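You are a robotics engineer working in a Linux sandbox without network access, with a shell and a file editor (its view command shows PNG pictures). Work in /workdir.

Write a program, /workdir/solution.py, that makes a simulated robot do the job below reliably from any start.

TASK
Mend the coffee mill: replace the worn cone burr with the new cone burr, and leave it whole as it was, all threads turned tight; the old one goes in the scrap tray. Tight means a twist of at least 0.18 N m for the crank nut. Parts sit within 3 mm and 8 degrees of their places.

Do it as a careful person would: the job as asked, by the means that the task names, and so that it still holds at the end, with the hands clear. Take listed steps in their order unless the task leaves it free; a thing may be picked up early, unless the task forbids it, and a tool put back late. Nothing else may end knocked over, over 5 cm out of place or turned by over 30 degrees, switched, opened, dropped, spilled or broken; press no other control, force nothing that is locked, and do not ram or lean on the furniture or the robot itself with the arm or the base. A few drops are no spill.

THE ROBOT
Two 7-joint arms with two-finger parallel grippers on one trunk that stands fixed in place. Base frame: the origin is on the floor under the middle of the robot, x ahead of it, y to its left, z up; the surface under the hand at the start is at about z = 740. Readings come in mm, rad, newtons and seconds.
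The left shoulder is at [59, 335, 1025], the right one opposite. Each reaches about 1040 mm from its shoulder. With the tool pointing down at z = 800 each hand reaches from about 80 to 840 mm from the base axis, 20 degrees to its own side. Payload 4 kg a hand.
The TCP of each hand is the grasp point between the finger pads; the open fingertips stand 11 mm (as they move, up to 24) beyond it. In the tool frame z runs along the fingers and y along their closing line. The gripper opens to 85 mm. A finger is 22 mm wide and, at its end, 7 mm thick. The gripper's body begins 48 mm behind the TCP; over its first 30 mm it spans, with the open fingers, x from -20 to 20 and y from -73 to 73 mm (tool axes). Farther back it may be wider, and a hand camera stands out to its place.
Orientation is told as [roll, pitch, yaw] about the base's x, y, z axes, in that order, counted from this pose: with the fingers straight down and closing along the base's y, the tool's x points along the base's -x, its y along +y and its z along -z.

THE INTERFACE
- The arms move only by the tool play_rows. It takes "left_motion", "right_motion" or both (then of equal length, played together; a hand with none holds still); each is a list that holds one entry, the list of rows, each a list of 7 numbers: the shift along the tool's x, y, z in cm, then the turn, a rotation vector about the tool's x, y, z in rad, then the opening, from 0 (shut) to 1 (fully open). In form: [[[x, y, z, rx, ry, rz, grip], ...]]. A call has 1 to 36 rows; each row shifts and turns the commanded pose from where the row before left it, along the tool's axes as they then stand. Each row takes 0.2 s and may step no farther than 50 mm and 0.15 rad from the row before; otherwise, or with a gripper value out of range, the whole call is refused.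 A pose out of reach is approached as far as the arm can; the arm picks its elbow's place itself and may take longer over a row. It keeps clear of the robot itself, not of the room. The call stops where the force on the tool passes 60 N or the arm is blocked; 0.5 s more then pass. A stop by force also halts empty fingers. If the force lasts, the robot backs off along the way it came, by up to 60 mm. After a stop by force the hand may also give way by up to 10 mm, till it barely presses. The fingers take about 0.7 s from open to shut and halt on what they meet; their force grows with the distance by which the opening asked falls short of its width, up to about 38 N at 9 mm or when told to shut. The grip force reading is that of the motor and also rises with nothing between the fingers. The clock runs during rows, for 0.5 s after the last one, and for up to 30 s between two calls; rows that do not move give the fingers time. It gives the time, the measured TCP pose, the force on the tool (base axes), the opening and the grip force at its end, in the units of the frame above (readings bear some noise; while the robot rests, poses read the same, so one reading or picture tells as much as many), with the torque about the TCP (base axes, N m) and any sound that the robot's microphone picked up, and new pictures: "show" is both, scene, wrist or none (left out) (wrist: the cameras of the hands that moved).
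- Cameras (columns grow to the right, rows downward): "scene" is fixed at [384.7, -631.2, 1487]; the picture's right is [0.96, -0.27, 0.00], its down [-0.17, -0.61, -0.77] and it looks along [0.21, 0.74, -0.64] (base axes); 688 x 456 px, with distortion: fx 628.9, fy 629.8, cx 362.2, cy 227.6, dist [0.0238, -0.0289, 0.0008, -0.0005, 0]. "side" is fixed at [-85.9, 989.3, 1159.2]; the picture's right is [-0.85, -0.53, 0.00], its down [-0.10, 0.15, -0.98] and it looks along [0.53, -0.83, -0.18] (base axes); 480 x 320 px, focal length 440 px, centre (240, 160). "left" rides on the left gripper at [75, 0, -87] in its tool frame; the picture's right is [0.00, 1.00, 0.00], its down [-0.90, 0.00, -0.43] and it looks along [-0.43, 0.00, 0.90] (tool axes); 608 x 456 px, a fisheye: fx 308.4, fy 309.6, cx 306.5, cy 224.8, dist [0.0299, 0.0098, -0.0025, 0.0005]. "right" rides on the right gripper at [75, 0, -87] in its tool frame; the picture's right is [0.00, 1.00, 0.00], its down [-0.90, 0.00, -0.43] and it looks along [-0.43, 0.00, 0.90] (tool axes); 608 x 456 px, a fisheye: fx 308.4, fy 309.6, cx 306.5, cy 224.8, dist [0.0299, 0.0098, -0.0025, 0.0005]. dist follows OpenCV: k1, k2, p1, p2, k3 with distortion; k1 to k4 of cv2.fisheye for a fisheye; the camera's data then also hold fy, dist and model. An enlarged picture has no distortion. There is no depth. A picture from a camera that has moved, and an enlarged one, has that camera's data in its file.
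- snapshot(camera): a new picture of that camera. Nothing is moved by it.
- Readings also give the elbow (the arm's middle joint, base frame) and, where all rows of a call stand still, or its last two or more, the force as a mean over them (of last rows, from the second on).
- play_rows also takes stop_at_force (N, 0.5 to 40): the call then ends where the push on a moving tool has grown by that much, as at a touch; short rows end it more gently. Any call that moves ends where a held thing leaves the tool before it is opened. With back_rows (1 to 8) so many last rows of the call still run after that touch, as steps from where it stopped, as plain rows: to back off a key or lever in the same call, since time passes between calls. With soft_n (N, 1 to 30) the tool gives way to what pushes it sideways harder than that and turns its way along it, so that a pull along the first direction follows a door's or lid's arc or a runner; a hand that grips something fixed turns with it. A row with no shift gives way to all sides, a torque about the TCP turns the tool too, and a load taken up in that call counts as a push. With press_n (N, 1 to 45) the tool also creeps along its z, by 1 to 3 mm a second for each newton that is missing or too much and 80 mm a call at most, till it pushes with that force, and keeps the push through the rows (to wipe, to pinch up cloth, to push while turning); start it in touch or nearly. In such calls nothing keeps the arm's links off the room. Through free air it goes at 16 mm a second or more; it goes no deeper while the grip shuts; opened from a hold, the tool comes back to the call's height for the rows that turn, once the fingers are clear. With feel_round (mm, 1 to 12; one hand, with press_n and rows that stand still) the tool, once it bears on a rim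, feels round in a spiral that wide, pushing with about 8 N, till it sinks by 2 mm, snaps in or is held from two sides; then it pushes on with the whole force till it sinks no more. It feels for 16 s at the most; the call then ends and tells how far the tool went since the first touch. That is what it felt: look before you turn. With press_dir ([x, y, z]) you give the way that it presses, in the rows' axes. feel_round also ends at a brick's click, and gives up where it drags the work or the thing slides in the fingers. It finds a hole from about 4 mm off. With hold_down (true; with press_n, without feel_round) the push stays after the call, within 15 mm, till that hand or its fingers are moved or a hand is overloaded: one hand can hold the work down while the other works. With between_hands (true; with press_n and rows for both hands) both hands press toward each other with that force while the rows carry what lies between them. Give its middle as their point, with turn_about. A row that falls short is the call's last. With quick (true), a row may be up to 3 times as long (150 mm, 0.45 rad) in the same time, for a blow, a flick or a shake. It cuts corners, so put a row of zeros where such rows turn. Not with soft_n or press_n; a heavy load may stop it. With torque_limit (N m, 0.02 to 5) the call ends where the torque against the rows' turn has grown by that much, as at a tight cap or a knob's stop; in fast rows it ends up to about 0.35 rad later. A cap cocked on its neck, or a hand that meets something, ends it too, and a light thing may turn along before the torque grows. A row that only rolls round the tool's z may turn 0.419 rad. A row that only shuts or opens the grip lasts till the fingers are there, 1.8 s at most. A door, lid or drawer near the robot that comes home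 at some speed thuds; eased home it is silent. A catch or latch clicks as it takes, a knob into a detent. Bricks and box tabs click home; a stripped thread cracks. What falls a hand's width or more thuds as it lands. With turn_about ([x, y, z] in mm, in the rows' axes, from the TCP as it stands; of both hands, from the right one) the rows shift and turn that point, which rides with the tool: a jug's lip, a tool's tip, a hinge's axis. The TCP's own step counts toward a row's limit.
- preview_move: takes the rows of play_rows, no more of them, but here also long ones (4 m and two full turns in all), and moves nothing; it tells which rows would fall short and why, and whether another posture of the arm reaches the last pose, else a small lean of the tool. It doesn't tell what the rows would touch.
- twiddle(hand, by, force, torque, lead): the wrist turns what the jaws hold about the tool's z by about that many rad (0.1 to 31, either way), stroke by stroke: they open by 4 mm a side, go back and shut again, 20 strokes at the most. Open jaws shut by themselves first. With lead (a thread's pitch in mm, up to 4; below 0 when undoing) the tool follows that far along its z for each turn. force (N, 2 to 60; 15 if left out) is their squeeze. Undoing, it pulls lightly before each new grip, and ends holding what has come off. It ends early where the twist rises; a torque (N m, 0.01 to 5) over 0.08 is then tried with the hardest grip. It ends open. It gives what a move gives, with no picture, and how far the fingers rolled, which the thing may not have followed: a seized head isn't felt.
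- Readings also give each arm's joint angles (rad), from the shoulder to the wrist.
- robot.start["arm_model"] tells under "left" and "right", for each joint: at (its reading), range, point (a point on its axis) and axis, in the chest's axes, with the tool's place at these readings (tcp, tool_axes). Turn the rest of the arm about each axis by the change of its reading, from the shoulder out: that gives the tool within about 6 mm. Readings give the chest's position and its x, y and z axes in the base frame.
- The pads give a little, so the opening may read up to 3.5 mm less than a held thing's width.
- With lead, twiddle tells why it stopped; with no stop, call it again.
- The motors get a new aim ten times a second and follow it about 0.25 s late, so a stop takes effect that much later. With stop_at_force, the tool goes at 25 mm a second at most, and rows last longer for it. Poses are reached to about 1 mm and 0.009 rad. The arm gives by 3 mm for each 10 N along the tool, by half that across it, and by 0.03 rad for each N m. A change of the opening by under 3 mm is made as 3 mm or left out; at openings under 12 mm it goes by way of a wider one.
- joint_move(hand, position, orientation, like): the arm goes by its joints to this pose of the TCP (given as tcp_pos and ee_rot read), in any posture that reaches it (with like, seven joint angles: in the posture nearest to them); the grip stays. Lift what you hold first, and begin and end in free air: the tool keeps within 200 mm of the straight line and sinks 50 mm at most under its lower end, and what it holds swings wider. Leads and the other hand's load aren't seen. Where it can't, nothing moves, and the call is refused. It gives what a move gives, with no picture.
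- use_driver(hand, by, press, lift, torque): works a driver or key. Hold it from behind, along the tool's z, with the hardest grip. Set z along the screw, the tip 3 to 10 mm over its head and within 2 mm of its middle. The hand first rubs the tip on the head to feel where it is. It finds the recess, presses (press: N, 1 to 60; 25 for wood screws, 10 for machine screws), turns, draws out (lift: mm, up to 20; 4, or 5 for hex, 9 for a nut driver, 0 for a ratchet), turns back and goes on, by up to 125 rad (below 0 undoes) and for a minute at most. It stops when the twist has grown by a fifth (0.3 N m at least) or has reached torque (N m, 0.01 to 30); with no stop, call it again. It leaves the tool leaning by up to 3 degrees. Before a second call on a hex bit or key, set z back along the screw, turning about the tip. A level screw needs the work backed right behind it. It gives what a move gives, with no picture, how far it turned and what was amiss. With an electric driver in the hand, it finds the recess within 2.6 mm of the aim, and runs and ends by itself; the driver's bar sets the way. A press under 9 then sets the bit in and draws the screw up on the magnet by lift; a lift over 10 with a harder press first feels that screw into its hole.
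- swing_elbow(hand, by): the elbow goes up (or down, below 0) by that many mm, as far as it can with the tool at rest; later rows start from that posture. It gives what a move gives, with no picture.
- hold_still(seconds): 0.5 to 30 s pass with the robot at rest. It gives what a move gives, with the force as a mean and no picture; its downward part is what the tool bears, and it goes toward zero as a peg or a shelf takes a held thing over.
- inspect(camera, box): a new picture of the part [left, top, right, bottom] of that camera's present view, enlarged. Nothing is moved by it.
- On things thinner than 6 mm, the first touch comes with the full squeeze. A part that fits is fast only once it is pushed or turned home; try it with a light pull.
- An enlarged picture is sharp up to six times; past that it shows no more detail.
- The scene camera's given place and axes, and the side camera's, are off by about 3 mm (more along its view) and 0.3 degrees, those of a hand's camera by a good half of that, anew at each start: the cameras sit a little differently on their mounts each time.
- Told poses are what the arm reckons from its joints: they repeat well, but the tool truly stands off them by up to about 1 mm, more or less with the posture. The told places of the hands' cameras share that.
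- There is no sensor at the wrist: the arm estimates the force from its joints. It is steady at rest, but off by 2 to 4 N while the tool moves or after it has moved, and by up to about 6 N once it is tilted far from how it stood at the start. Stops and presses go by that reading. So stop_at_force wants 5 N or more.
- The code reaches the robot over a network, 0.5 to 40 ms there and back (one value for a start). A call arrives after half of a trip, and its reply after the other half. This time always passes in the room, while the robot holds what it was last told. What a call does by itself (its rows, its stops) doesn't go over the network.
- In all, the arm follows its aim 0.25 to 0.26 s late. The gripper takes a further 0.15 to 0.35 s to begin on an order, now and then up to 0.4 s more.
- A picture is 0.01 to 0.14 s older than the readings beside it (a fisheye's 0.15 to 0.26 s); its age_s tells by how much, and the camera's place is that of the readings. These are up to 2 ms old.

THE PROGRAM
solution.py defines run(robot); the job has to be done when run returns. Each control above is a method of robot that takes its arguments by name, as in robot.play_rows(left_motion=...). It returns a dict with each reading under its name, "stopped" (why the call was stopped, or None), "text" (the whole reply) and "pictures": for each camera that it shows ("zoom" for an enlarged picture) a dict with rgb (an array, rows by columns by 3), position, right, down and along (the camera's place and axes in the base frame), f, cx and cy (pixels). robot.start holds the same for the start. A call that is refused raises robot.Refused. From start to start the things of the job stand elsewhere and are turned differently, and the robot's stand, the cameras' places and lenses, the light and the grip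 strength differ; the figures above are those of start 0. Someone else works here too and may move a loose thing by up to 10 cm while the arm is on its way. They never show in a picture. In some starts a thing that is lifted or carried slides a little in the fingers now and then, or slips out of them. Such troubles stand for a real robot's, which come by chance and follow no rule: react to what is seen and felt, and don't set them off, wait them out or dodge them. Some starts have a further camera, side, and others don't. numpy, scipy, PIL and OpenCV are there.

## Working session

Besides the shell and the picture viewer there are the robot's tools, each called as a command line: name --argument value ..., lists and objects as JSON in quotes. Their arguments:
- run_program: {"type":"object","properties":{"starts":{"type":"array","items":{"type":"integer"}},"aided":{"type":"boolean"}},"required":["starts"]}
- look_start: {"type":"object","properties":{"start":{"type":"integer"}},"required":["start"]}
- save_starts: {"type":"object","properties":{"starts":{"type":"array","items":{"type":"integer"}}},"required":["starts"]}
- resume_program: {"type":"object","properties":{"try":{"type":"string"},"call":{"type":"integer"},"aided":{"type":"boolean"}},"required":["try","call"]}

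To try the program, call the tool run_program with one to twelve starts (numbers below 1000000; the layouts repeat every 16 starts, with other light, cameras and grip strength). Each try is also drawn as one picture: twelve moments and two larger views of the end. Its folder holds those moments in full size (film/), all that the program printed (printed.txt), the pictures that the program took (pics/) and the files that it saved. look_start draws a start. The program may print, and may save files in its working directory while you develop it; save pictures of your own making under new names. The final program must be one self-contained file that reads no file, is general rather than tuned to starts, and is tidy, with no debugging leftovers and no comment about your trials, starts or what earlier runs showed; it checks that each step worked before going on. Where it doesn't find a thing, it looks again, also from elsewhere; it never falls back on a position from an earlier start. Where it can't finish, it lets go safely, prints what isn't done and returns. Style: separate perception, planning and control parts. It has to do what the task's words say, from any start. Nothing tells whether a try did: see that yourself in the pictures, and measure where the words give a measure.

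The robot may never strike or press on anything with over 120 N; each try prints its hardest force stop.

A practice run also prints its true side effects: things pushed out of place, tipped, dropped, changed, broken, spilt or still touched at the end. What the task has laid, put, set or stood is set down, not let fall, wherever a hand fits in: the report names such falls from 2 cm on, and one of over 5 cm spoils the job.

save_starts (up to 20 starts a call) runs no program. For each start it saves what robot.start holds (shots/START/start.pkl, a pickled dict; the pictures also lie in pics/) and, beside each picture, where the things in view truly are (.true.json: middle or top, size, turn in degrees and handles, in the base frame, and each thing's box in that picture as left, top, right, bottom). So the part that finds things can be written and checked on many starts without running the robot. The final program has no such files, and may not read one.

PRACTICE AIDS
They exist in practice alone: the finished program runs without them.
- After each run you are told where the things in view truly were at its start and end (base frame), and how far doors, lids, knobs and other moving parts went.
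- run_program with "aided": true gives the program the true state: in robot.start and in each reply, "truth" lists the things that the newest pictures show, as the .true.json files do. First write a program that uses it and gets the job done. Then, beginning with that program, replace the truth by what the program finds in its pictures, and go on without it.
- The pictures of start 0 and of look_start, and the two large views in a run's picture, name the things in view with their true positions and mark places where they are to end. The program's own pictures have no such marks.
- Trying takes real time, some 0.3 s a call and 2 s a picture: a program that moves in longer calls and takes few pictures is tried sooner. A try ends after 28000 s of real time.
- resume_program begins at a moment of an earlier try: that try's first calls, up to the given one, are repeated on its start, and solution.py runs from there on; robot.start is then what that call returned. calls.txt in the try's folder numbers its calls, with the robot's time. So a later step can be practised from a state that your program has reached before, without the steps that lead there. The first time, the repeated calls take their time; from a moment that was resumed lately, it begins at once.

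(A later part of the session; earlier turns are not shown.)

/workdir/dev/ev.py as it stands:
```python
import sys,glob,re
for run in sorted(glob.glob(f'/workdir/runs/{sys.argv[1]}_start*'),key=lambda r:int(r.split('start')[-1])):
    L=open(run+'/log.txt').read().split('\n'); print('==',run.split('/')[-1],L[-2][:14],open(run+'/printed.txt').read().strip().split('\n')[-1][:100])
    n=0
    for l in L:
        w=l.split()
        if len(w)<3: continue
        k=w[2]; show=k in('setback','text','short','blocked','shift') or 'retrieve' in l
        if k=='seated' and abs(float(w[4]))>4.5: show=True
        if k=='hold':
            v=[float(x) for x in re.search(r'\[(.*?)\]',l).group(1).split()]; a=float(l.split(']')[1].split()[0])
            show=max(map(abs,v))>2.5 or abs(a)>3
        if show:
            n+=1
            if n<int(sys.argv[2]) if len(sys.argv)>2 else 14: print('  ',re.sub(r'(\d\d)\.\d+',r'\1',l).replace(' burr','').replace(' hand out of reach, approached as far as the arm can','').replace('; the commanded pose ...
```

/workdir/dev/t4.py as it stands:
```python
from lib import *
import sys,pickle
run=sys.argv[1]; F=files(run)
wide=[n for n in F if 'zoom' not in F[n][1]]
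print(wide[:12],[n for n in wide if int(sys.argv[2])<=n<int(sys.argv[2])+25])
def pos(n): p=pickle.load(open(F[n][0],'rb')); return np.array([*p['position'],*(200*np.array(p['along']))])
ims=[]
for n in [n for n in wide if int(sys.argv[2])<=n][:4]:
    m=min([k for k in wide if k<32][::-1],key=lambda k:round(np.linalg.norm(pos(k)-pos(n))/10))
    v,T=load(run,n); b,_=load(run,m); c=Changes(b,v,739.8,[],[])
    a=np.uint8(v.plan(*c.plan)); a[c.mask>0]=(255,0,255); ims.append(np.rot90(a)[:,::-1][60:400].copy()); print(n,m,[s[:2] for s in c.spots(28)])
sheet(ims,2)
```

run_program --starts '[3,4,7,16,17,18,19,20]' --aided true

```text
start 3: the program ran to its end; ended at 965 s after 297 calls; force stops 0; side effects: none; picture: runs/037_start3/film.png
truly, at the start (base frame, mm): coffee mill middle [674.0, 25.0, 822.0], turned -48.0 degrees; cone burr middle [606.0, 173.0, 760.0], turned 102.0 degrees; ring burr middle [674.0, 25.0, 820.0], turned -48.0 degrees; mill hopper middle [674.0, 25.0, 855.0], turned -48.0 degrees; mill crank middle [702.0, -6.0, 903.0], turned -48.0 degrees; crank nut middle [674.0, 25.0, 903.0], turned -48.0 degrees; worn cone burr middle [674.0, 25.0, 826.0], turned -48.0 degrees; scrap tray top [441.0, 35.0, 744.0], turned -90.0 degrees; valve needle middle [611.0, 331.0, 798.0], turned -90.0 degrees; piston seal middle [531.0, -121.0, 744.0], turned -90.0 degrees; piston seal middle [531.0, -206.0, 744.0], turned -90.0 degrees; scrap tray middle [441.0, 35.0, 750.0], turned -90.0 degrees; upper post middle [611.0, 378.0, 811.0], turned -90.0 degrees; dome nut middle [341.0, 384.0, 749.0], turned -90.0 degrees; spacer ring middle [621.0, -121.0, 744.0], turned -90.0 degrees; tower shelf middle [421.0, 424.0, 760.0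], turned -90.0 degrees
truly, at the end (base frame, mm): coffee mill middle [674.0, 25.0, 822.0], turned -48.0 degrees; cone burr middle [674.0, 24.0, 826.0], turned 83.0 degrees; ring burr middle [675.0, 24.0, 820.0], turned -47.0 degrees; mill hopper middle [674.0, 24.0, 855.0], turned -48.0 degrees; mill crank middle [700.0, -8.0, 903.0], turned -51.0 degrees; crank nut middle [674.0, 25.0, 903.0], turned -63.0 degrees; worn cone burr middle [444.0, 35.0, 764.0], turned -37.0 degrees; scrap tray top [441.0, 35.0, 744.0], turned -90.0 degrees; scrap tray middle [441.0, 35.0, 750.0], turned -90.0 degrees; piston seal middle [531.0, -121.0, 744.0], turned -90.0 degrees; spacer ring middle [621.0, -121.0, 744.0], turned -90.0 degrees; piston seal middle [531.0, -206.0, 744.0], turned -90.0 degrees; piston middle [716.0, -121.0, 804.0], turned -90.0 degrees; piston collar middle [621.0, -206.0, 748.0], turned -90.0 degrees; spare group head middle [606.0, -386.0, 819.0], turned -90.0 degrees; cylinder liner middle [716.0, -211.0, 772.0], turned -90.0 degrees
The mill is mended.

start 4: the program ran to its end; ended at 981 s after 301 calls; force stops 0; side effects: none; picture: runs/037_start4/film.png
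truly, at the start (base frame, mm): coffee mill middle [658.0, -39.0, 822.0], turned -102.0 degrees; cone burr middle [467.0, -61.0, 760.0], turned -69.0 degrees; ring burr middle [658.0, -39.0, 820.0], turned -102.0 degrees; mill hopper middle [658.0, -39.0, 855.0], turned -102.0 degrees; mill crank middle [650.0, -80.0, 903.0], turned -102.0 degrees; crank nut middle [658.0, -39.0, 903.0], turned -102.0 degrees; worn cone burr middle [658.0, -39.0, 826.0], turned -102.0 degrees; scrap tray top [497.0, 48.0, 744.0], turned 1.0 degrees; piston seal middle [531.0, -171.0, 744.0], turned -90.0 degrees; piston seal middle [531.0, -256.0, 744.0], turned -90.0 degrees; spacer ring middle [621.0, -171.0, 744.0], turned -90.0 degrees; piston collar middle [621.0, -256.0, 748.0], turned -90.0 degrees; scrap tray middle [497.0, 48.0, 750.0], turned 1.0 degrees; piston middle [716.0, -171.0, 804.0], turned -90.0 degrees
truly, at the end (base frame, mm): coffee mill middle [658.0, -39.0, 822.0], turned -102.0 degrees; cone burr middle [658.0, -39.0, 826.0], turned -60.0 degrees; ring burr middle [659.0, -39.0, 820.0], turned -8.0 degrees; mill hopper middle [659.0, -39.0, 855.0], turned -102.0 degrees; mill crank middle [648.0, -80.0, 903.0], turned -106.0 degrees; crank nut middle [658.0, -39.0, 903.0], turned 49.0 degrees; worn cone burr middle [499.0, 50.0, 764.0], turned -86.0 degrees; scrap tray top [497.0, 48.0, 744.0], turned 1.0 degrees; scrap tray middle [497.0, 48.0, 750.0], turned 1.0 degrees; piston seal middle [531.0, -171.0, 744.0], turned -90.0 degrees; lower post middle [611.0, 466.0, 818.0], turned -90.0 degrees; lower post middle [611.0, 420.0, 818.0], turned -90.0 degrees; spacer ring middle [621.0, -171.0, 744.0], turned -90.0 degrees; tower shelf middle [421.0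, 374.0, 760.0], turned -90.0 degrees; dome nut middle [341.0, 414.0, 749.0], turned -90.0 degrees; upper post middle [611.0, 374.0, 811.0], turned -90.0 degrees
The mill is mended.

start 7: the program ran to its end; ended at 552 s after 198 calls; force stops 0; side effects: none; picture: runs/037_start7/film.png
truly, at the start (base frame, mm): coffee mill middle [657.0, -6.0, 822.0], turned -82.0 degrees; cone burr middle [480.0, -37.0, 760.0], turned -96.0 degrees; ring burr middle [657.0, -6.0, 820.0], turned -82.0 degrees; mill hopper middle [657.0, -6.0, 855.0], turned -82.0 degrees; mill crank middle [663.0, -48.0, 903.0], turned -82.0 degrees; crank nut middle [657.0, -6.0, 903.0], turned -82.0 degrees; worn cone burr middle [657.0, -6.0, 826.0], turned -82.0 degrees; scrap tray top [516.0, 104.0, 744.0], turned -90.0 degrees; valve needle middle [611.0, 281.0, 798.0], turned -90.0 degrees; scrap tray middle [516.0, 104.0, 750.0], turned -90.0 degrees; upper post middle [611.0, 328.0, 811.0], turned -90.0 degrees; tower shelf middle [421.0, 374.0, 760.0], turned -90.0 degrees; dome nut middle [341.0, 334.0, 749.0], turned -90.0 degrees; upper post middle [611.0, 374.0, 811.0], turned -90.0 degrees; tower shelf middle [511.0, 374.0, 760.0], turned -90.0 degrees; piston seal middle [531.0, -171.0, 744.0], turned -90.0 degrees
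truly, at the end (base frame, mm): coffee mill middle [657.0, -6.0, 822.0], turned -82.0 degrees; cone burr middle [430.0, -15.0, 760.0], turned -82.0 degrees; ring burr middle [626.0, 141.0, 754.0], turned -99.0 degrees; mill hopper middle [422.0, -209.0, 769.0], turned -144.0 degrees; mill crank middle [364.0, 56.0, 759.0], turned -34.0 degrees; crank nut middle [445.0, -100.0, 749.0], turned -72.0 degrees; worn cone burr middle [518.0, 105.0, 764.0], turned -67.0 degrees; scrap tray top [516.0, 104.0, 744.0], turned -90.0 degrees; scrap tray middle [516.0, 104.0, 750.0], turned -90.0 degrees; piston seal middle [531.0, -171.0, 744.0], turned -90.0 degrees; lower post middle [611.0, 466.0, 818.0], turned -90.0 degrees; lower post middle [611.0, 420.0, 818.0], turned -90.0 degrees; spacer ring middle [621.0, -171.0, 744.0], turned -90.0 degrees; tower shelf middle [421.0, 374.0, 760.0], turned -90.0 degrees; dome nut middle [341.0, 414.0, 749.0], turned -90.0 degrees; upper post middle [611.0, 374.0, 811.0], turned -90.0 degrees
Not done: the new cone burr is not fitted properly; the ring burr is not fitted properly; the hopper is not fitted properly; the crank is not fitted properly; the crank nut is not fitted properly

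start 16: the program ran to its end; ended at 970 s after 301 calls; force stops 0; side effects: none; picture: runs/037_start16/film.png
truly, at the start (base frame, mm): coffee mill middle [678.0, 29.0, 822.0], turned -72.0 degrees; cone burr middle [634.0, -106.0, 760.0], turned 164.0 degrees; ring burr middle [678.0, 29.0, 820.0], turned -72.0 degrees; mill hopper middle [678.0, 29.0, 855.0], turned -72.0 degrees; mill crank middle [691.0, -11.0, 903.0], turned -72.0 degrees; crank nut middle [678.0, 29.0, 903.0], turned -72.0 degrees; worn cone burr middle [678.0, 29.0, 826.0], turned -72.0 degrees; scrap tray top [516.0, 54.0, 744.0], turned -90.0 degrees; valve needle middle [611.0, 231.0, 798.0], turned -90.0 degrees; tower shelf middle [421.0, 324.0, 760.0], turned -90.0 degrees; upper post middle [611.0, 278.0, 811.0], turned -90.0 degrees; dome nut middle [341.0, 284.0, 749.0], turned -90.0 degrees; tower shelf middle [511.0, 324.0, 760.0], turned -90.0 degrees; upper post middle [611.0, 324.0, 811.0], turned -90.0 degrees; shelf rest middle [466.0, 324.0, 747.0], turned -90.0 degrees; piston seal middle [531.0, -221.0, 744.0], turned -90.0 degrees
truly, at the end (base frame, mm): coffee mill middle [678.0, 29.0, 822.0], turned -72.0 degrees; cone burr middle [678.0, 29.0, 826.0], turned 164.0 degrees; ring burr middle [678.0, 29.0, 820.0], turned -75.0 degrees; mill hopper middle [678.0, 29.0, 855.0], turned -71.0 degrees; mill crank middle [689.0, -11.0, 903.0], turned -75.0 degrees; crank nut middle [678.0, 29.0, 903.0], turned -88.0 degrees; worn cone burr middle [518.0, 57.0, 764.0], turned -71.0 degrees; scrap tray top [516.0, 54.0, 744.0], turned -90.0 degrees; scrap tray middle [516.0, 54.0, 750.0], turned -90.0 degrees; valve needle middle [611.0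, 231.0, 798.0], turned -90.0 degrees; piston seal middle [531.0, -221.0, 744.0], turned -90.0 degrees; spare group head middle [606.0, -486.0, 819.0], turned -90.0 degrees; upper post middle [611.0, 278.0, 811.0], turned -90.0 degrees; spacer ring middle [621.0, -221.0, 744.0], turned -90.0 degrees; piston middle [716.0, -221.0, 804.0], turned -90.0 degrees; upper post middle [611.0, 324.0, 811.0], turned -90.0 degrees
The mill is mended.

start 17: the program ran to its end; ended at 1018 s after 330 calls; force stops 0; side effects: none; picture: runs/037_start17/film.png
truly, at the start (base frame, mm): coffee mill middle [678.0, -30.0, 822.0], turned -145.0 degrees; cone burr middle [514.0, -56.0, 760.0], turned 49.0 degrees; ring burr middle [678.0, -30.0, 820.0], turned -145.0 degrees; mill hopper middle [678.0, -30.0, 855.0], turned -145.0 degrees; mill crank middle [644.0, -54.0, 903.0], turned -145.0 degrees; crank nut middle [678.0, -30.0, 903.0], turned -145.0 degrees; worn cone burr middle [678.0, -30.0, 826.0], turned -145.0 degrees; scrap tray top [516.0, 54.0, 744.0], turned -90.0 degrees; valve needle middle [611.0, 231.0, 798.0], turned -90.0 degrees; scrap tray middle [516.0, 54.0, 750.0], turned -90.0 degrees; upper post middle [611.0, 278.0, 811.0], turned -90.0 degrees; tower shelf middle [421.0, 324.0, 760.0], turned -90.0 degrees; upper post middle [611.0, 324.0, 811.0], turned -90.0 degrees; dome nut middle [341.0, 284.0, 749.0], turned -90.0 degrees; tower shelf middle [511.0, 324.0, 760.0], turned -90.0 degrees; piston seal middle [531.0, -221.0, 744.0], turned -90.0 degrees
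truly, at the end (base frame, mm): coffee mill middle [678.0, -30.0, 822.0], turned -145.0 degrees; cone burr middle [679.0, -30.0, 826.0], turned 49.0 degrees; ring burr middle [679.0, -30.0, 820.0], turned -144.0 degrees; mill hopper middle [679.0, -29.0, 855.0], turned -144.0 degrees; mill crank middle [643.0, -52.0, 903.0], turned -148.0 degrees; crank nut middle [678.0, -30.0, 903.0], turned -159.0 degrees; worn cone burr middle [518.0, 55.0, 764.0], turned -129.0 degrees; scrap tray top [516.0, 54.0, 744.0], turned -90.0 degrees; scrap tray middle [516.0, 54.0, 750.0], turned -90.0 degrees; valve needle middle [611.0, 231.0, 798.0], turned -90.0 degrees; lower post middle [611.0, 416.0, 818.0], turned -90.0 degrees; tower base middle [536.0, 584.0, 761.0], turned -90.0 degrees; piston seal middle [531.0, -221.0, 744.0], turned -90.0 degrees; lower post middle [611.0, 370.0, 818.0], turned -90.0 degrees; upper post middle [611.0, 278.0, 811.0], turned -90.0 degrees; tower shelf middle [421.0, 324.0, 760.0], turned -90.0 degrees
The mill is mended.

start 18: the program ran to its end; ended at 1061 s after 342 calls; force stops 0; side effects: none; picture: runs/037_start18/film.png
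truly, at the start (base frame, mm): coffee mill middle [641.0, 39.0, 822.0], turned -69.0 degrees; cone burr middle [500.0, -150.0, 760.0], turned 129.0 degrees; ring burr middle [641.0, 39.0, 820.0], turned -69.0 degrees; mill hopper middle [641.0, 39.0, 855.0], turned -69.0 degrees; mill crank middle [656.0, 0.0, 903.0], turned -69.0 degrees; crank nut middle [641.0, 39.0, 903.0], turned -69.0 degrees; worn cone burr middle [641.0, 39.0, 826.0], turned -69.0 degrees; scrap tray top [485.0, -6.0, 744.0], turned 98.0 degrees; piston seal middle [531.0, -221.0, 744.0], turned -90.0 degrees; valve needle middle [611.0, 231.0, 798.0], turned -90.0 degrees; tower shelf middle [421.0, 324.0, 760.0], turned -90.0 degrees; piston seal middle [531.0, -306.0, 744.0], turned -90.0 degrees; upper post middle [611.0, 278.0, 811.0], turned -90.0 degrees; dome nut middle [341.0, 284.0, 749.0], turned -90.0 degrees; tower shelf middle [511.0, 324.0, 760.0], turned -90.0 degrees; scrap tray middle [485.0, -6.0, 750.0], turned 98.0 degrees
truly, at the end (base frame, mm): coffee mill middle [641.0, 39.0, 822.0], turned -69.0 degrees; cone burr middle [641.0, 40.0, 826.0], turned 148.0 degrees; ring burr middle [641.0, 39.0, 820.0], turned -82.0 degrees; mill hopper middle [641.0, 39.0, 855.0], turned -69.0 degrees; mill crank middle [653.0, 0.0, 903.0], turned -73.0 degrees; crank nut middle [641.0, 39.0, 903.0], turned -99.0 degrees; worn cone burr middle [486.0, -5.0, 764.0], turned -80.0 degrees; scrap tray top [485.0, -6.0, 744.0], turned 98.0 degrees; scrap tray middle [485.0, -6.0, 750.0], turned 98.0 degrees; valve needle middle [611.0, 231.0, 798.0], turned -90.0 degrees; piston seal middle [531.0, -221.0, 744.0], turned -90.0 degrees; spare group head middle [606.0, -486.0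, 819.0], turned -90.0 degrees; upper post middle [611.0, 278.0, 811.0], turned -90.0 degrees; spacer ring middle [621.0, -221.0, 744.0], turned -90.0 degrees; piston middle [716.0, -221.0, 804.0], turned -90.0 degrees; upper post middle [611.0, 324.0, 811.0], turned -90.0 degrees
The mill is mended.

start 19: the program ran to its end; ended at 978 s after 306 calls; force stops 0; side effects: none; picture: runs/037_start19/film.png
truly, at the start (base frame, mm): coffee mill middle [674.0, 25.0, 822.0], turned -48.0 degrees; cone burr middle [606.0, 173.0, 760.0], turned 102.0 degrees; ring burr middle [674.0, 25.0, 820.0], turned -48.0 degrees; mill hopper middle [674.0, 25.0, 855.0], turned -48.0 degrees; mill crank middle [702.0, -6.0, 903.0], turned -48.0 degrees; crank nut middle [674.0, 25.0, 903.0], turned -48.0 degrees; worn cone burr middle [674.0, 25.0, 826.0], turned -48.0 degrees; scrap tray top [441.0, 35.0, 744.0], turned -90.0 degrees; valve needle middle [611.0, 331.0, 798.0], turned -90.0 degrees; scrap tray middle [441.0, 35.0, 750.0], turned -90.0 degrees; upper post middle [611.0, 378.0, 811.0], turned -90.0 degrees; dome nut middle [341.0, 384.0, 749.0], turned -90.0 degrees; tower shelf middle [421.0, 424.0, 760.0], turned -90.0 degrees; tower shelf middle [511.0, 424.0, 760.0], turned -90.0 degrees; upper post middle [611.0, 424.0, 811.0], turned -90.0 degrees; shelf rest middle [466.0, 424.0, 747.0], turned -90.0 degrees
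truly, at the end (base frame, mm): coffee mill middle [674.0, 25.0, 822.0], turned -48.0 degrees; cone burr middle [674.0, 24.0, 826.0], turned 85.0 degrees; ring burr middle [674.0, 24.0, 820.0], turned -42.0 degrees; mill hopper middle [674.0, 24.0, 855.0], turned -48.0 degrees; mill crank middle [700.0, -8.0, 903.0], turned -53.0 degrees; crank nut middle [674.0, 25.0, 903.0], turned -62.0 degrees; worn cone burr middle [442.0, 34.0, 764.0], turned -37.0 degrees; scrap tray top [441.0, 35.0, 744.0], turned -90.0 degrees; scrap tray middle [441.0, 35.0, 750.0], turned -90.0 degrees; piston seal middle [531.0, -121.0, 744.0], turned -90.0 degrees; spacer ring middle [621.0, -121.0, 744.0], turned -90.0 degrees; piston seal middle [531.0, -206.0, 744.0], turned -90.0 degrees; piston middle [716.0, -121.0, 804.0], turned -90.0 degrees; piston collar middle [621.0, -206.0, 748.0], turned -90.0 degrees; spare group head middle [606.0, -386.0, 819.0], turned -90.0 degrees; cylinder liner middle [716.0, -211.0, 772.0], turned -90.0 degrees
The mill is mended.

start 20: the program ran to its end; ended at 1038 s after 350 calls; force stops 0; side effects: none; picture: runs/037_start20/film.png
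truly, at the start (base frame, mm): coffee mill middle [658.0, -39.0, 822.0], turned -102.0 degrees; cone burr middle [467.0, -61.0, 760.0], turned -69.0 degrees; ring burr middle [658.0, -39.0, 820.0], turned -102.0 degrees; mill hopper middle [658.0, -39.0, 855.0], turned -102.0 degrees; mill crank middle [650.0, -80.0, 903.0], turned -102.0 degrees; crank nut middle [658.0, -39.0, 903.0], turned -102.0 degrees; worn cone burr middle [658.0, -39.0, 826.0], turned -102.0 degrees; scrap tray top [497.0, 48.0, 744.0], turned 1.0 degrees; valve needle middle [611.0, 281.0, 798.0], turned -90.0 degrees; upper post middle [611.0, 328.0, 811.0], turned -90.0 degrees; upper post middle [611.0, 374.0, 811.0], turned -90.0 degrees; tower shelf middle [511.0, 374.0, 760.0], turned -90.0 degrees; lower post middle [611.0, 420.0, 818.0], turned -90.0 degrees; tower shelf middle [421.0, 374.0, 760.0], turned -90.0 degrees; shelf rest middle [466.0, 374.0, 747.0], turned -90.0 degrees; peg board middle [611.0, 374.0, 757.0], turned -90.0 degrees
truly, at the end (base frame, mm): coffee mill middle [658.0, -39.0, 822.0], turned -102.0 degrees; cone burr middle [659.0, -39.0, 826.0], turned -30.0 degrees; ring burr middle [659.0, -39.0, 820.0], turned -8.0 degrees; mill hopper middle [658.0, -39.0, 855.0], turned -101.0 degrees; mill crank middle [647.0, -79.0, 903.0], turned -106.0 degrees; crank nut middle [658.0, -39.0, 903.0], turned -134.0 degrees; worn cone burr middle [501.0, 49.0, 764.0], turned -86.0 degrees; scrap tray top [497.0, 48.0, 744.0], turned 1.0 degrees; scrap tray middle [497.0, 48.0, 750.0], turned 1.0 degrees; piston seal middle [531.0, -171.0, 744.0], turned -90.0 degrees; lower post middle [611.0, 466.0, 818.0], turned -90.0 degrees; lower post middle [611.0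, 420.0, 818.0], turned -90.0 degrees; spacer ring middle [621.0, -171.0, 744.0], turned -90.0 degrees; tower shelf middle [421.0, 374.0, 760.0], turned -90.0 degrees; dome nut middle [341.0, 414.0, 749.0], turned -90.0 degrees; upper post middle [611.0, 374.0, 811.0], turned -90.0 degrees
The mill is mended.
```

```bash
cd /workdir; python3 dev/ev.py 037 10 | grep -v feel_round;  grep -h "seated crank" runs/037*/log.txt | awk '{printf "%s ",$5}'
```

```text
== 037_start3 297 964s end  The mill is mended.
== 037_start4 301 981s end  The mill is mended.
== 037_start7 198 552s end  Not done: the new cone burr is not fitted properly; the ring burr is not fitted properly; the hopper
   169 521s setback new cone the new cone is not where it was  <T 430 -15 z740 y-82 t0>
   175 531s STEP new cone retrieve  <T 430 -15 z740 y-82 t0>
== 037_start16 301 970s end  The mill is mended.
   92 382s hold crank [0.41 0.01 -3.11] -0.72  <T 690 -10 z913 y-72 t1>
== 037_start17 330 1018s end  The mill is mended.
   173 544s setback new cone the new cone is not where it was  <T 463 -32 z740 y49 t0>
   179 554s STEP new cone retrieve  <T 463 -32 z740 y49 t0>
== 037_start18 342 1061s end  The mill is mended.
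   224 646s text stopped in row 5 (left hand): the held thing left the tool 
   224 646s setback hopper a part slipped out of the fingers  <T 398 -196 z740 y-101 t0>
   230 655s STEP hopper retrieve  <T 391 -203 z740 y-103 t0>
== 037_start19 306 978s end  The mill is mended.
   304 974s seated crank -4.67  <T 700 -8 z884 y-53 t0>
== 037_start20 350 1038s end  The mill is mended.
   172 546s setback new cone the new cone is not where it was  <T 526 -91 z740 y-70 t0>
   179 562s STEP new cone retrieve  <T 526 -91 z740 y-70 t0>
-2.86 -3.09 -3.84 -4.67 -3.64 -3.30 -3.10 
```

```bash
cd /workdir; awk '$1>=175' runs/037_start7/log.txt | sed -E 's/([0-9]{2})\.[0-9]+/\1/g; s/ burr//g; s/ [0-9]+s / /; s/ *<T.*//' | cut -c1-100; cd dev; python3 t4.py 037_start7 179 | sed 's/array//g; s/  */ /g' | head -1
```

```text
175 mill [657 -6.08 740] 8.06 0.94 0.95
175 STEP new cone retrieve
177 mill [657 -6.23 740] 8.05 0.94 0.92
178 recognise new cone [657 -6.23 814] [704 -36 814] 188 103 0.30 1.54
181 recognise new cone [418 -16 739] [431 -14 739] 0.00 0.00 0.65 0.98
182 recognise new cone [634 -520 739] [606 -502 739] 16 103 0.57 2.11
182 cover new cone [0.25 0.00]
185 recognise new cone [286 -334 739] [286 -352 739] 96 103 0.28 1.25
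186 recognise new cone [426 -16 739] [429 -15 739] 0.00 0.00 0.60 0.97
187 recognise new cone [548 98 743] [544 81 743] 168 103 0.31 2.46
187 cover new cone [0.01 0.27 0.12]
190 recognise new cone [422 -2.00 739] [430 -15 739] 0.00 0.00 0.57 0.97
190 cover new cone [0.23]
193 recognise new cone [422 -30 739] [431 -14 739] 0.00 0.00 0.69 0.99
194 recognise new cone [-20 -412 739] [3.23 -393 739] 0.00 0.00 0.39 1.34
195 recognise new cone [594 -456 739] [588 -430 739] 340 103 0.35 1.97
196 recognise new cone [156 -268 739] [141 -268 739] 0.00 0.00 0.45 1.11
196 cover new cone [0.22 0.06 0.06 0.06]
198 end 
[4, 6, 11, 16, 18, 20, 22, 24, 26, 29, 79, 103] [180, 184, 189, 192]
```

View /workdir/dev/m1.png

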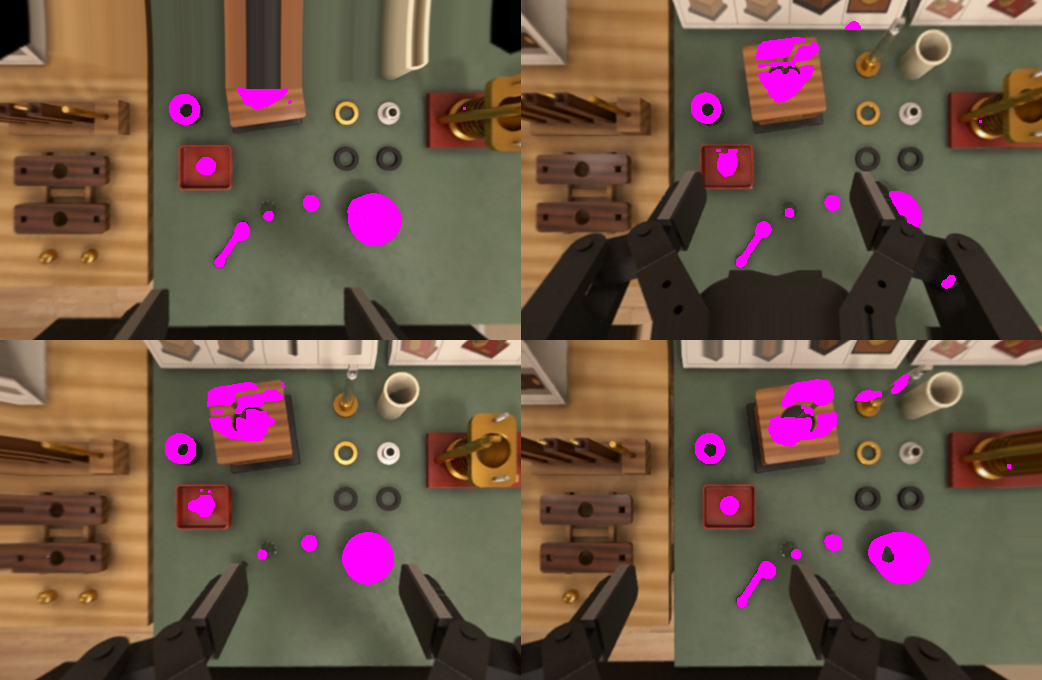

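```bash
cd /workdir; ls; wc -l src/*; cat src/d_perception.py
```

```text
__pycache__
dev
old
pics
runs
shots
solution.py
src
start0
   55 src/a_geometry.py
  180 src/b_edges.py
  124 src/c_parts.py
  144 src/d_perception.py
  154 src/e_planning.py
  180 src/f_control.py
  695 src/g_job.py
 1532 total

def measure_turn(view, part, pose, expected=None):
    """The pose with the yaw at which the part's arm or bar lies."""
    yaws = np.arange(0, part.period, 0.015) if expected is None else expected + np.arange(-0.5, 0.5, 0.015)
    found = search_poses(view, part.bar, [Pose(pose.foot, yaw, pose.tilt) for yaw in yaws], 0.6)
    fitted = fit_outline(view, part.bar, found, "w", (0.9, 0.6))
    note("turn", part.name, np.degrees(fitted.yaw), found.quality, fitted.quality)
    return Pose(pose.foot, fitted.yaw, pose.tilt, found.quality)


def measure_part(view, part, expected, reach, any_height=False):
    """The pose of an upright part within reach of the expected one."""
    cell = max(0.5 if part is NUT else 0.25, view.pixel_size(expected.foot))
    sight = expected.foot + UP * part.face - view.origin
    feet = [expected.foot + sight * stretch for stretch in (np.linspace(-0.06, 0.06, 5) if any_height else [0.0])]
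    found = max((search_level(view, part.outline, foot, reach, cell)[0] for foot in feet), key=quality_of)
    free, windows = ("xy", (1.0, 0.8)) if part is NUT else ("xyz", (0.45, 0.3))
    pose = fit_outline(view, part.outline, Pose(found.foot, expected.yaw), free, windows)
    note("measure", part.name, pose.foot, found.quality, pose.quality, redness(view, part, pose))
    pose.quality *= found.quality > 0.4
    if not any_height:
        pose.foot = view.cast(pose.foot + UP * part.face, expected.foot[2] + part.face) - UP * part.face
    return pose


def is_ring_upturned(view, foot):
    """The two faces of the ring burr differ only in the width of their mouths."""
    faces = [Outline([(mouth, RING.face), (27.08, RING.face)]) for mouth in (20.15, 19.5)]
    top, underside = (search_level(view, face, foot, 4, 0.2)[0].quality for face in faces)
    note("faces", "ring burr", top, underside)
    return underside > top


def measure_shaft(view, expected, reach=10.0):
    """The foot of the mill from the tip of its shaft, or None."""
    found = search_level(view, SHAFT, expected, reach, 0.2)[0]
    pose = fit_outline(view, SHAFT, found, "xy", (0.4, 0.25))
    note("shaft", pose.foot, found.quality, pose.quality)
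    return pose.foot if pose.quality > 0.45 else None


def measure_mill(view, outline, expected, reach):
    """The pose of the mill seen from straight above, or None."""
    found = search_level(view, outline, expected, reach, 1.0, np.radians(np.arange(0, 90, 1.5)))[0]
    pose = fit_outline(view, outline, found, "xyzw", (1.5, 1.0, 0.5))
    note("mill", pose.foot, np.degrees(pose.yaw), found.quality, pose.quality)
    return pose if found.quality > 0.4 and pose.quality > 0.25 else None


def find_tray(view, centre, reach):
    """The pose of the red tray within reach of centre, or None."""
    for pose in search_level(view, TRAY, centre, reach, 2.0, np.radians(np.arange(0, 180, 4)), count=3):
        red, green, _ = np.median(view.plan(pose.foot + UP * TRAY_FLOOR, 8, 4.0), axis=(0, 1))
        note("tray", pose.foot, pose.quality, red / green)
        if pose.quality > 0.6 and red > 1.5 * green:
            return pose
    return None


def draw(view, layers, centre, cells, cell):
    """Layers of convex solids as the plan view about centre would show them, in two shades by turns."""
    image = np.zeros((2 * cells + 1, 2 * cells + 1), np.uint8)
    for index, pieces in enumerate(layers):
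        for piece in pieces:
            spots = (view.cast(piece, centre[2]) - centre)[:, :2] / cell + cells
            cv2.fillConvexPoly(image, cv2.convexHull(np.int32(16 * spots)), 50 * (1 + index % 2), cv2.LINE_AA, 4)
    return image


def sketch(view, part, pose):
    """The layers in which a part is drawn: its body, then the circles on the end that faces the camera."""
    facing = pose.axes[:, 2] @ (view.origin - pose.foot) / np.linalg.norm(view.origin - pose.foot)
    circles = part.outline.circles if facing > 0.4 else [(radius, 0) for radius in part.underside if facing < -0.4]
    return [part.pieces(pose), *([pose.place(turned(circle))] for circle in sorted(circles, reverse=True))]


def redness(view, part, pose):
    """Red over green within the part's silhouette."""
    plan = (pose.place(part.middle), 40, part.radius / 30)
    red, green, _ = view.plan(*plan)[draw(view, [part.pieces(pose)], *plan) > 0].T
    return np.median(red / np.maximum(green, 1.0))


def has_colour_of(view, part, pose):
    """Tells brass and rust from steel."""
    return part.redness[0] < redness(view, part, pose) < part.redness[1]


def recognise(view, part, spot, reach, others, likely_axis=(0.0, 0.0, 0.0)):
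    """The resting pose near spot in which the part matches the picture best, leaving out the other things."""
    cell, cells, centre = part.radius / 30, 48, spot + UP * 12
    span = int(reach / cell)
    edges = edge_directions(view.plan(centre, cells + span, cell))
    edges[cv2.dilate(draw(view, [others], centre, cells + span, cell), np.ones((5, 5))) > 0] = 0
    spots, best = level_grid(spot, span, cell).reshape(-1, 3), Resting(part, spot, 0.0, 0.0)
    for tilt in part.grips:
        for yaw in [0.0] if part.is_round(tilt) else np.arange(0, 2 * np.pi, 0.07):
            pose = Resting(part, spot, yaw, tilt)
            pattern = edge_directions(np.float32(draw(view, sketch(view, part, pose), centre, cells, cell)))
            scores = cv2.matchTemplate(edges, pattern / np.linalg.norm(pattern, axis=-1).sum(), cv2.TM_CCORR)
            scores += 0.04 * pose.axes[:, 2] @ likely_axis
            if scores.max() > best.quality:
                best = Resting(part, spots[scores.argmax()], yaw, tilt, float(scores.max()))
    best.quality -= 0.1 * (not has_colour_of(view, part, best))
    return best


def tints(view, centre, cells, cell):
    """The plan view as green against purple and red against blue, on a scale that shadows hardly change."""
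    image = view.sample(level_grid(centre, cells, cell), border=cv2.BORDER_CONSTANT)
    red, green, blue = np.moveaxis(np.log(cv2.GaussianBlur(image, (0, 0), 0.7) + 4.0), -1, 0)
    return np.stack([green - (red + blue) / 2, (red - blue) / 2], -1)


def bare_bench(view, centre, cells, cell):
    """Which cells of the plan view show the bare working surface, taken to have the commonest colour."""
    plan = tints(view, centre, cells, cell)
    inner = (slice(cells * 2 // 3, -cells * 2 // 3),) * 2
    return np.linalg.norm(plan - np.median(plan[inner], axis=(0, 1)), axis=-1) < 0.06


class Changes:
    """What a picture shows on the bench that an earlier one from the same place does not."""

    def __init__(self, before, view, level, vacated, known):
        self.view, self.plan, near = view, (np.array([450.0, 0.0, level]), 260, 2.0), np.ones((5, 5))
        now, earlier = tints(view, *self.plan), tints(before, *self.plan)
        excess = now - np.clip(now, cv2.erode(earlier, near), cv2.dilate(earlier, near))
        changed = (np.linalg.norm(excess, axis=-1) > 0.05) | (draw(view, [vacated], *self.plan) > 0)
        changed &= ~bare_bench(view, *self.plan) & (cv2.dilate(draw(view, [known], *self.plan), near) == 0)
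        self.mask = cv2.morphologyEx(np.float32(changed), cv2.MORPH_OPEN, np.ones((3, 3)))

    def spots(self, size):
        """The places of changes of about this size, the plainest first."""
        share, grid, places = cv2.GaussianBlur(self.mask, (0, 0), min(size / 4, 7.0)), level_grid(*self.plan), []
        while share.max() > 0.18 and len(places) < 8:
            places.append(grid.reshape(-1, 3)[share.argmax()])
            share[np.linalg.norm(grid - places[-1], axis=-1) < size + 20] = 0
        return places

    def cover(self, pieces):
        """The share of these pieces' silhouette that lies on changes."""
        inside = draw(self.view, [pieces], *self.plan) > 0
        return self.mask[inside].sum() / max(inside.sum(), 1)
```

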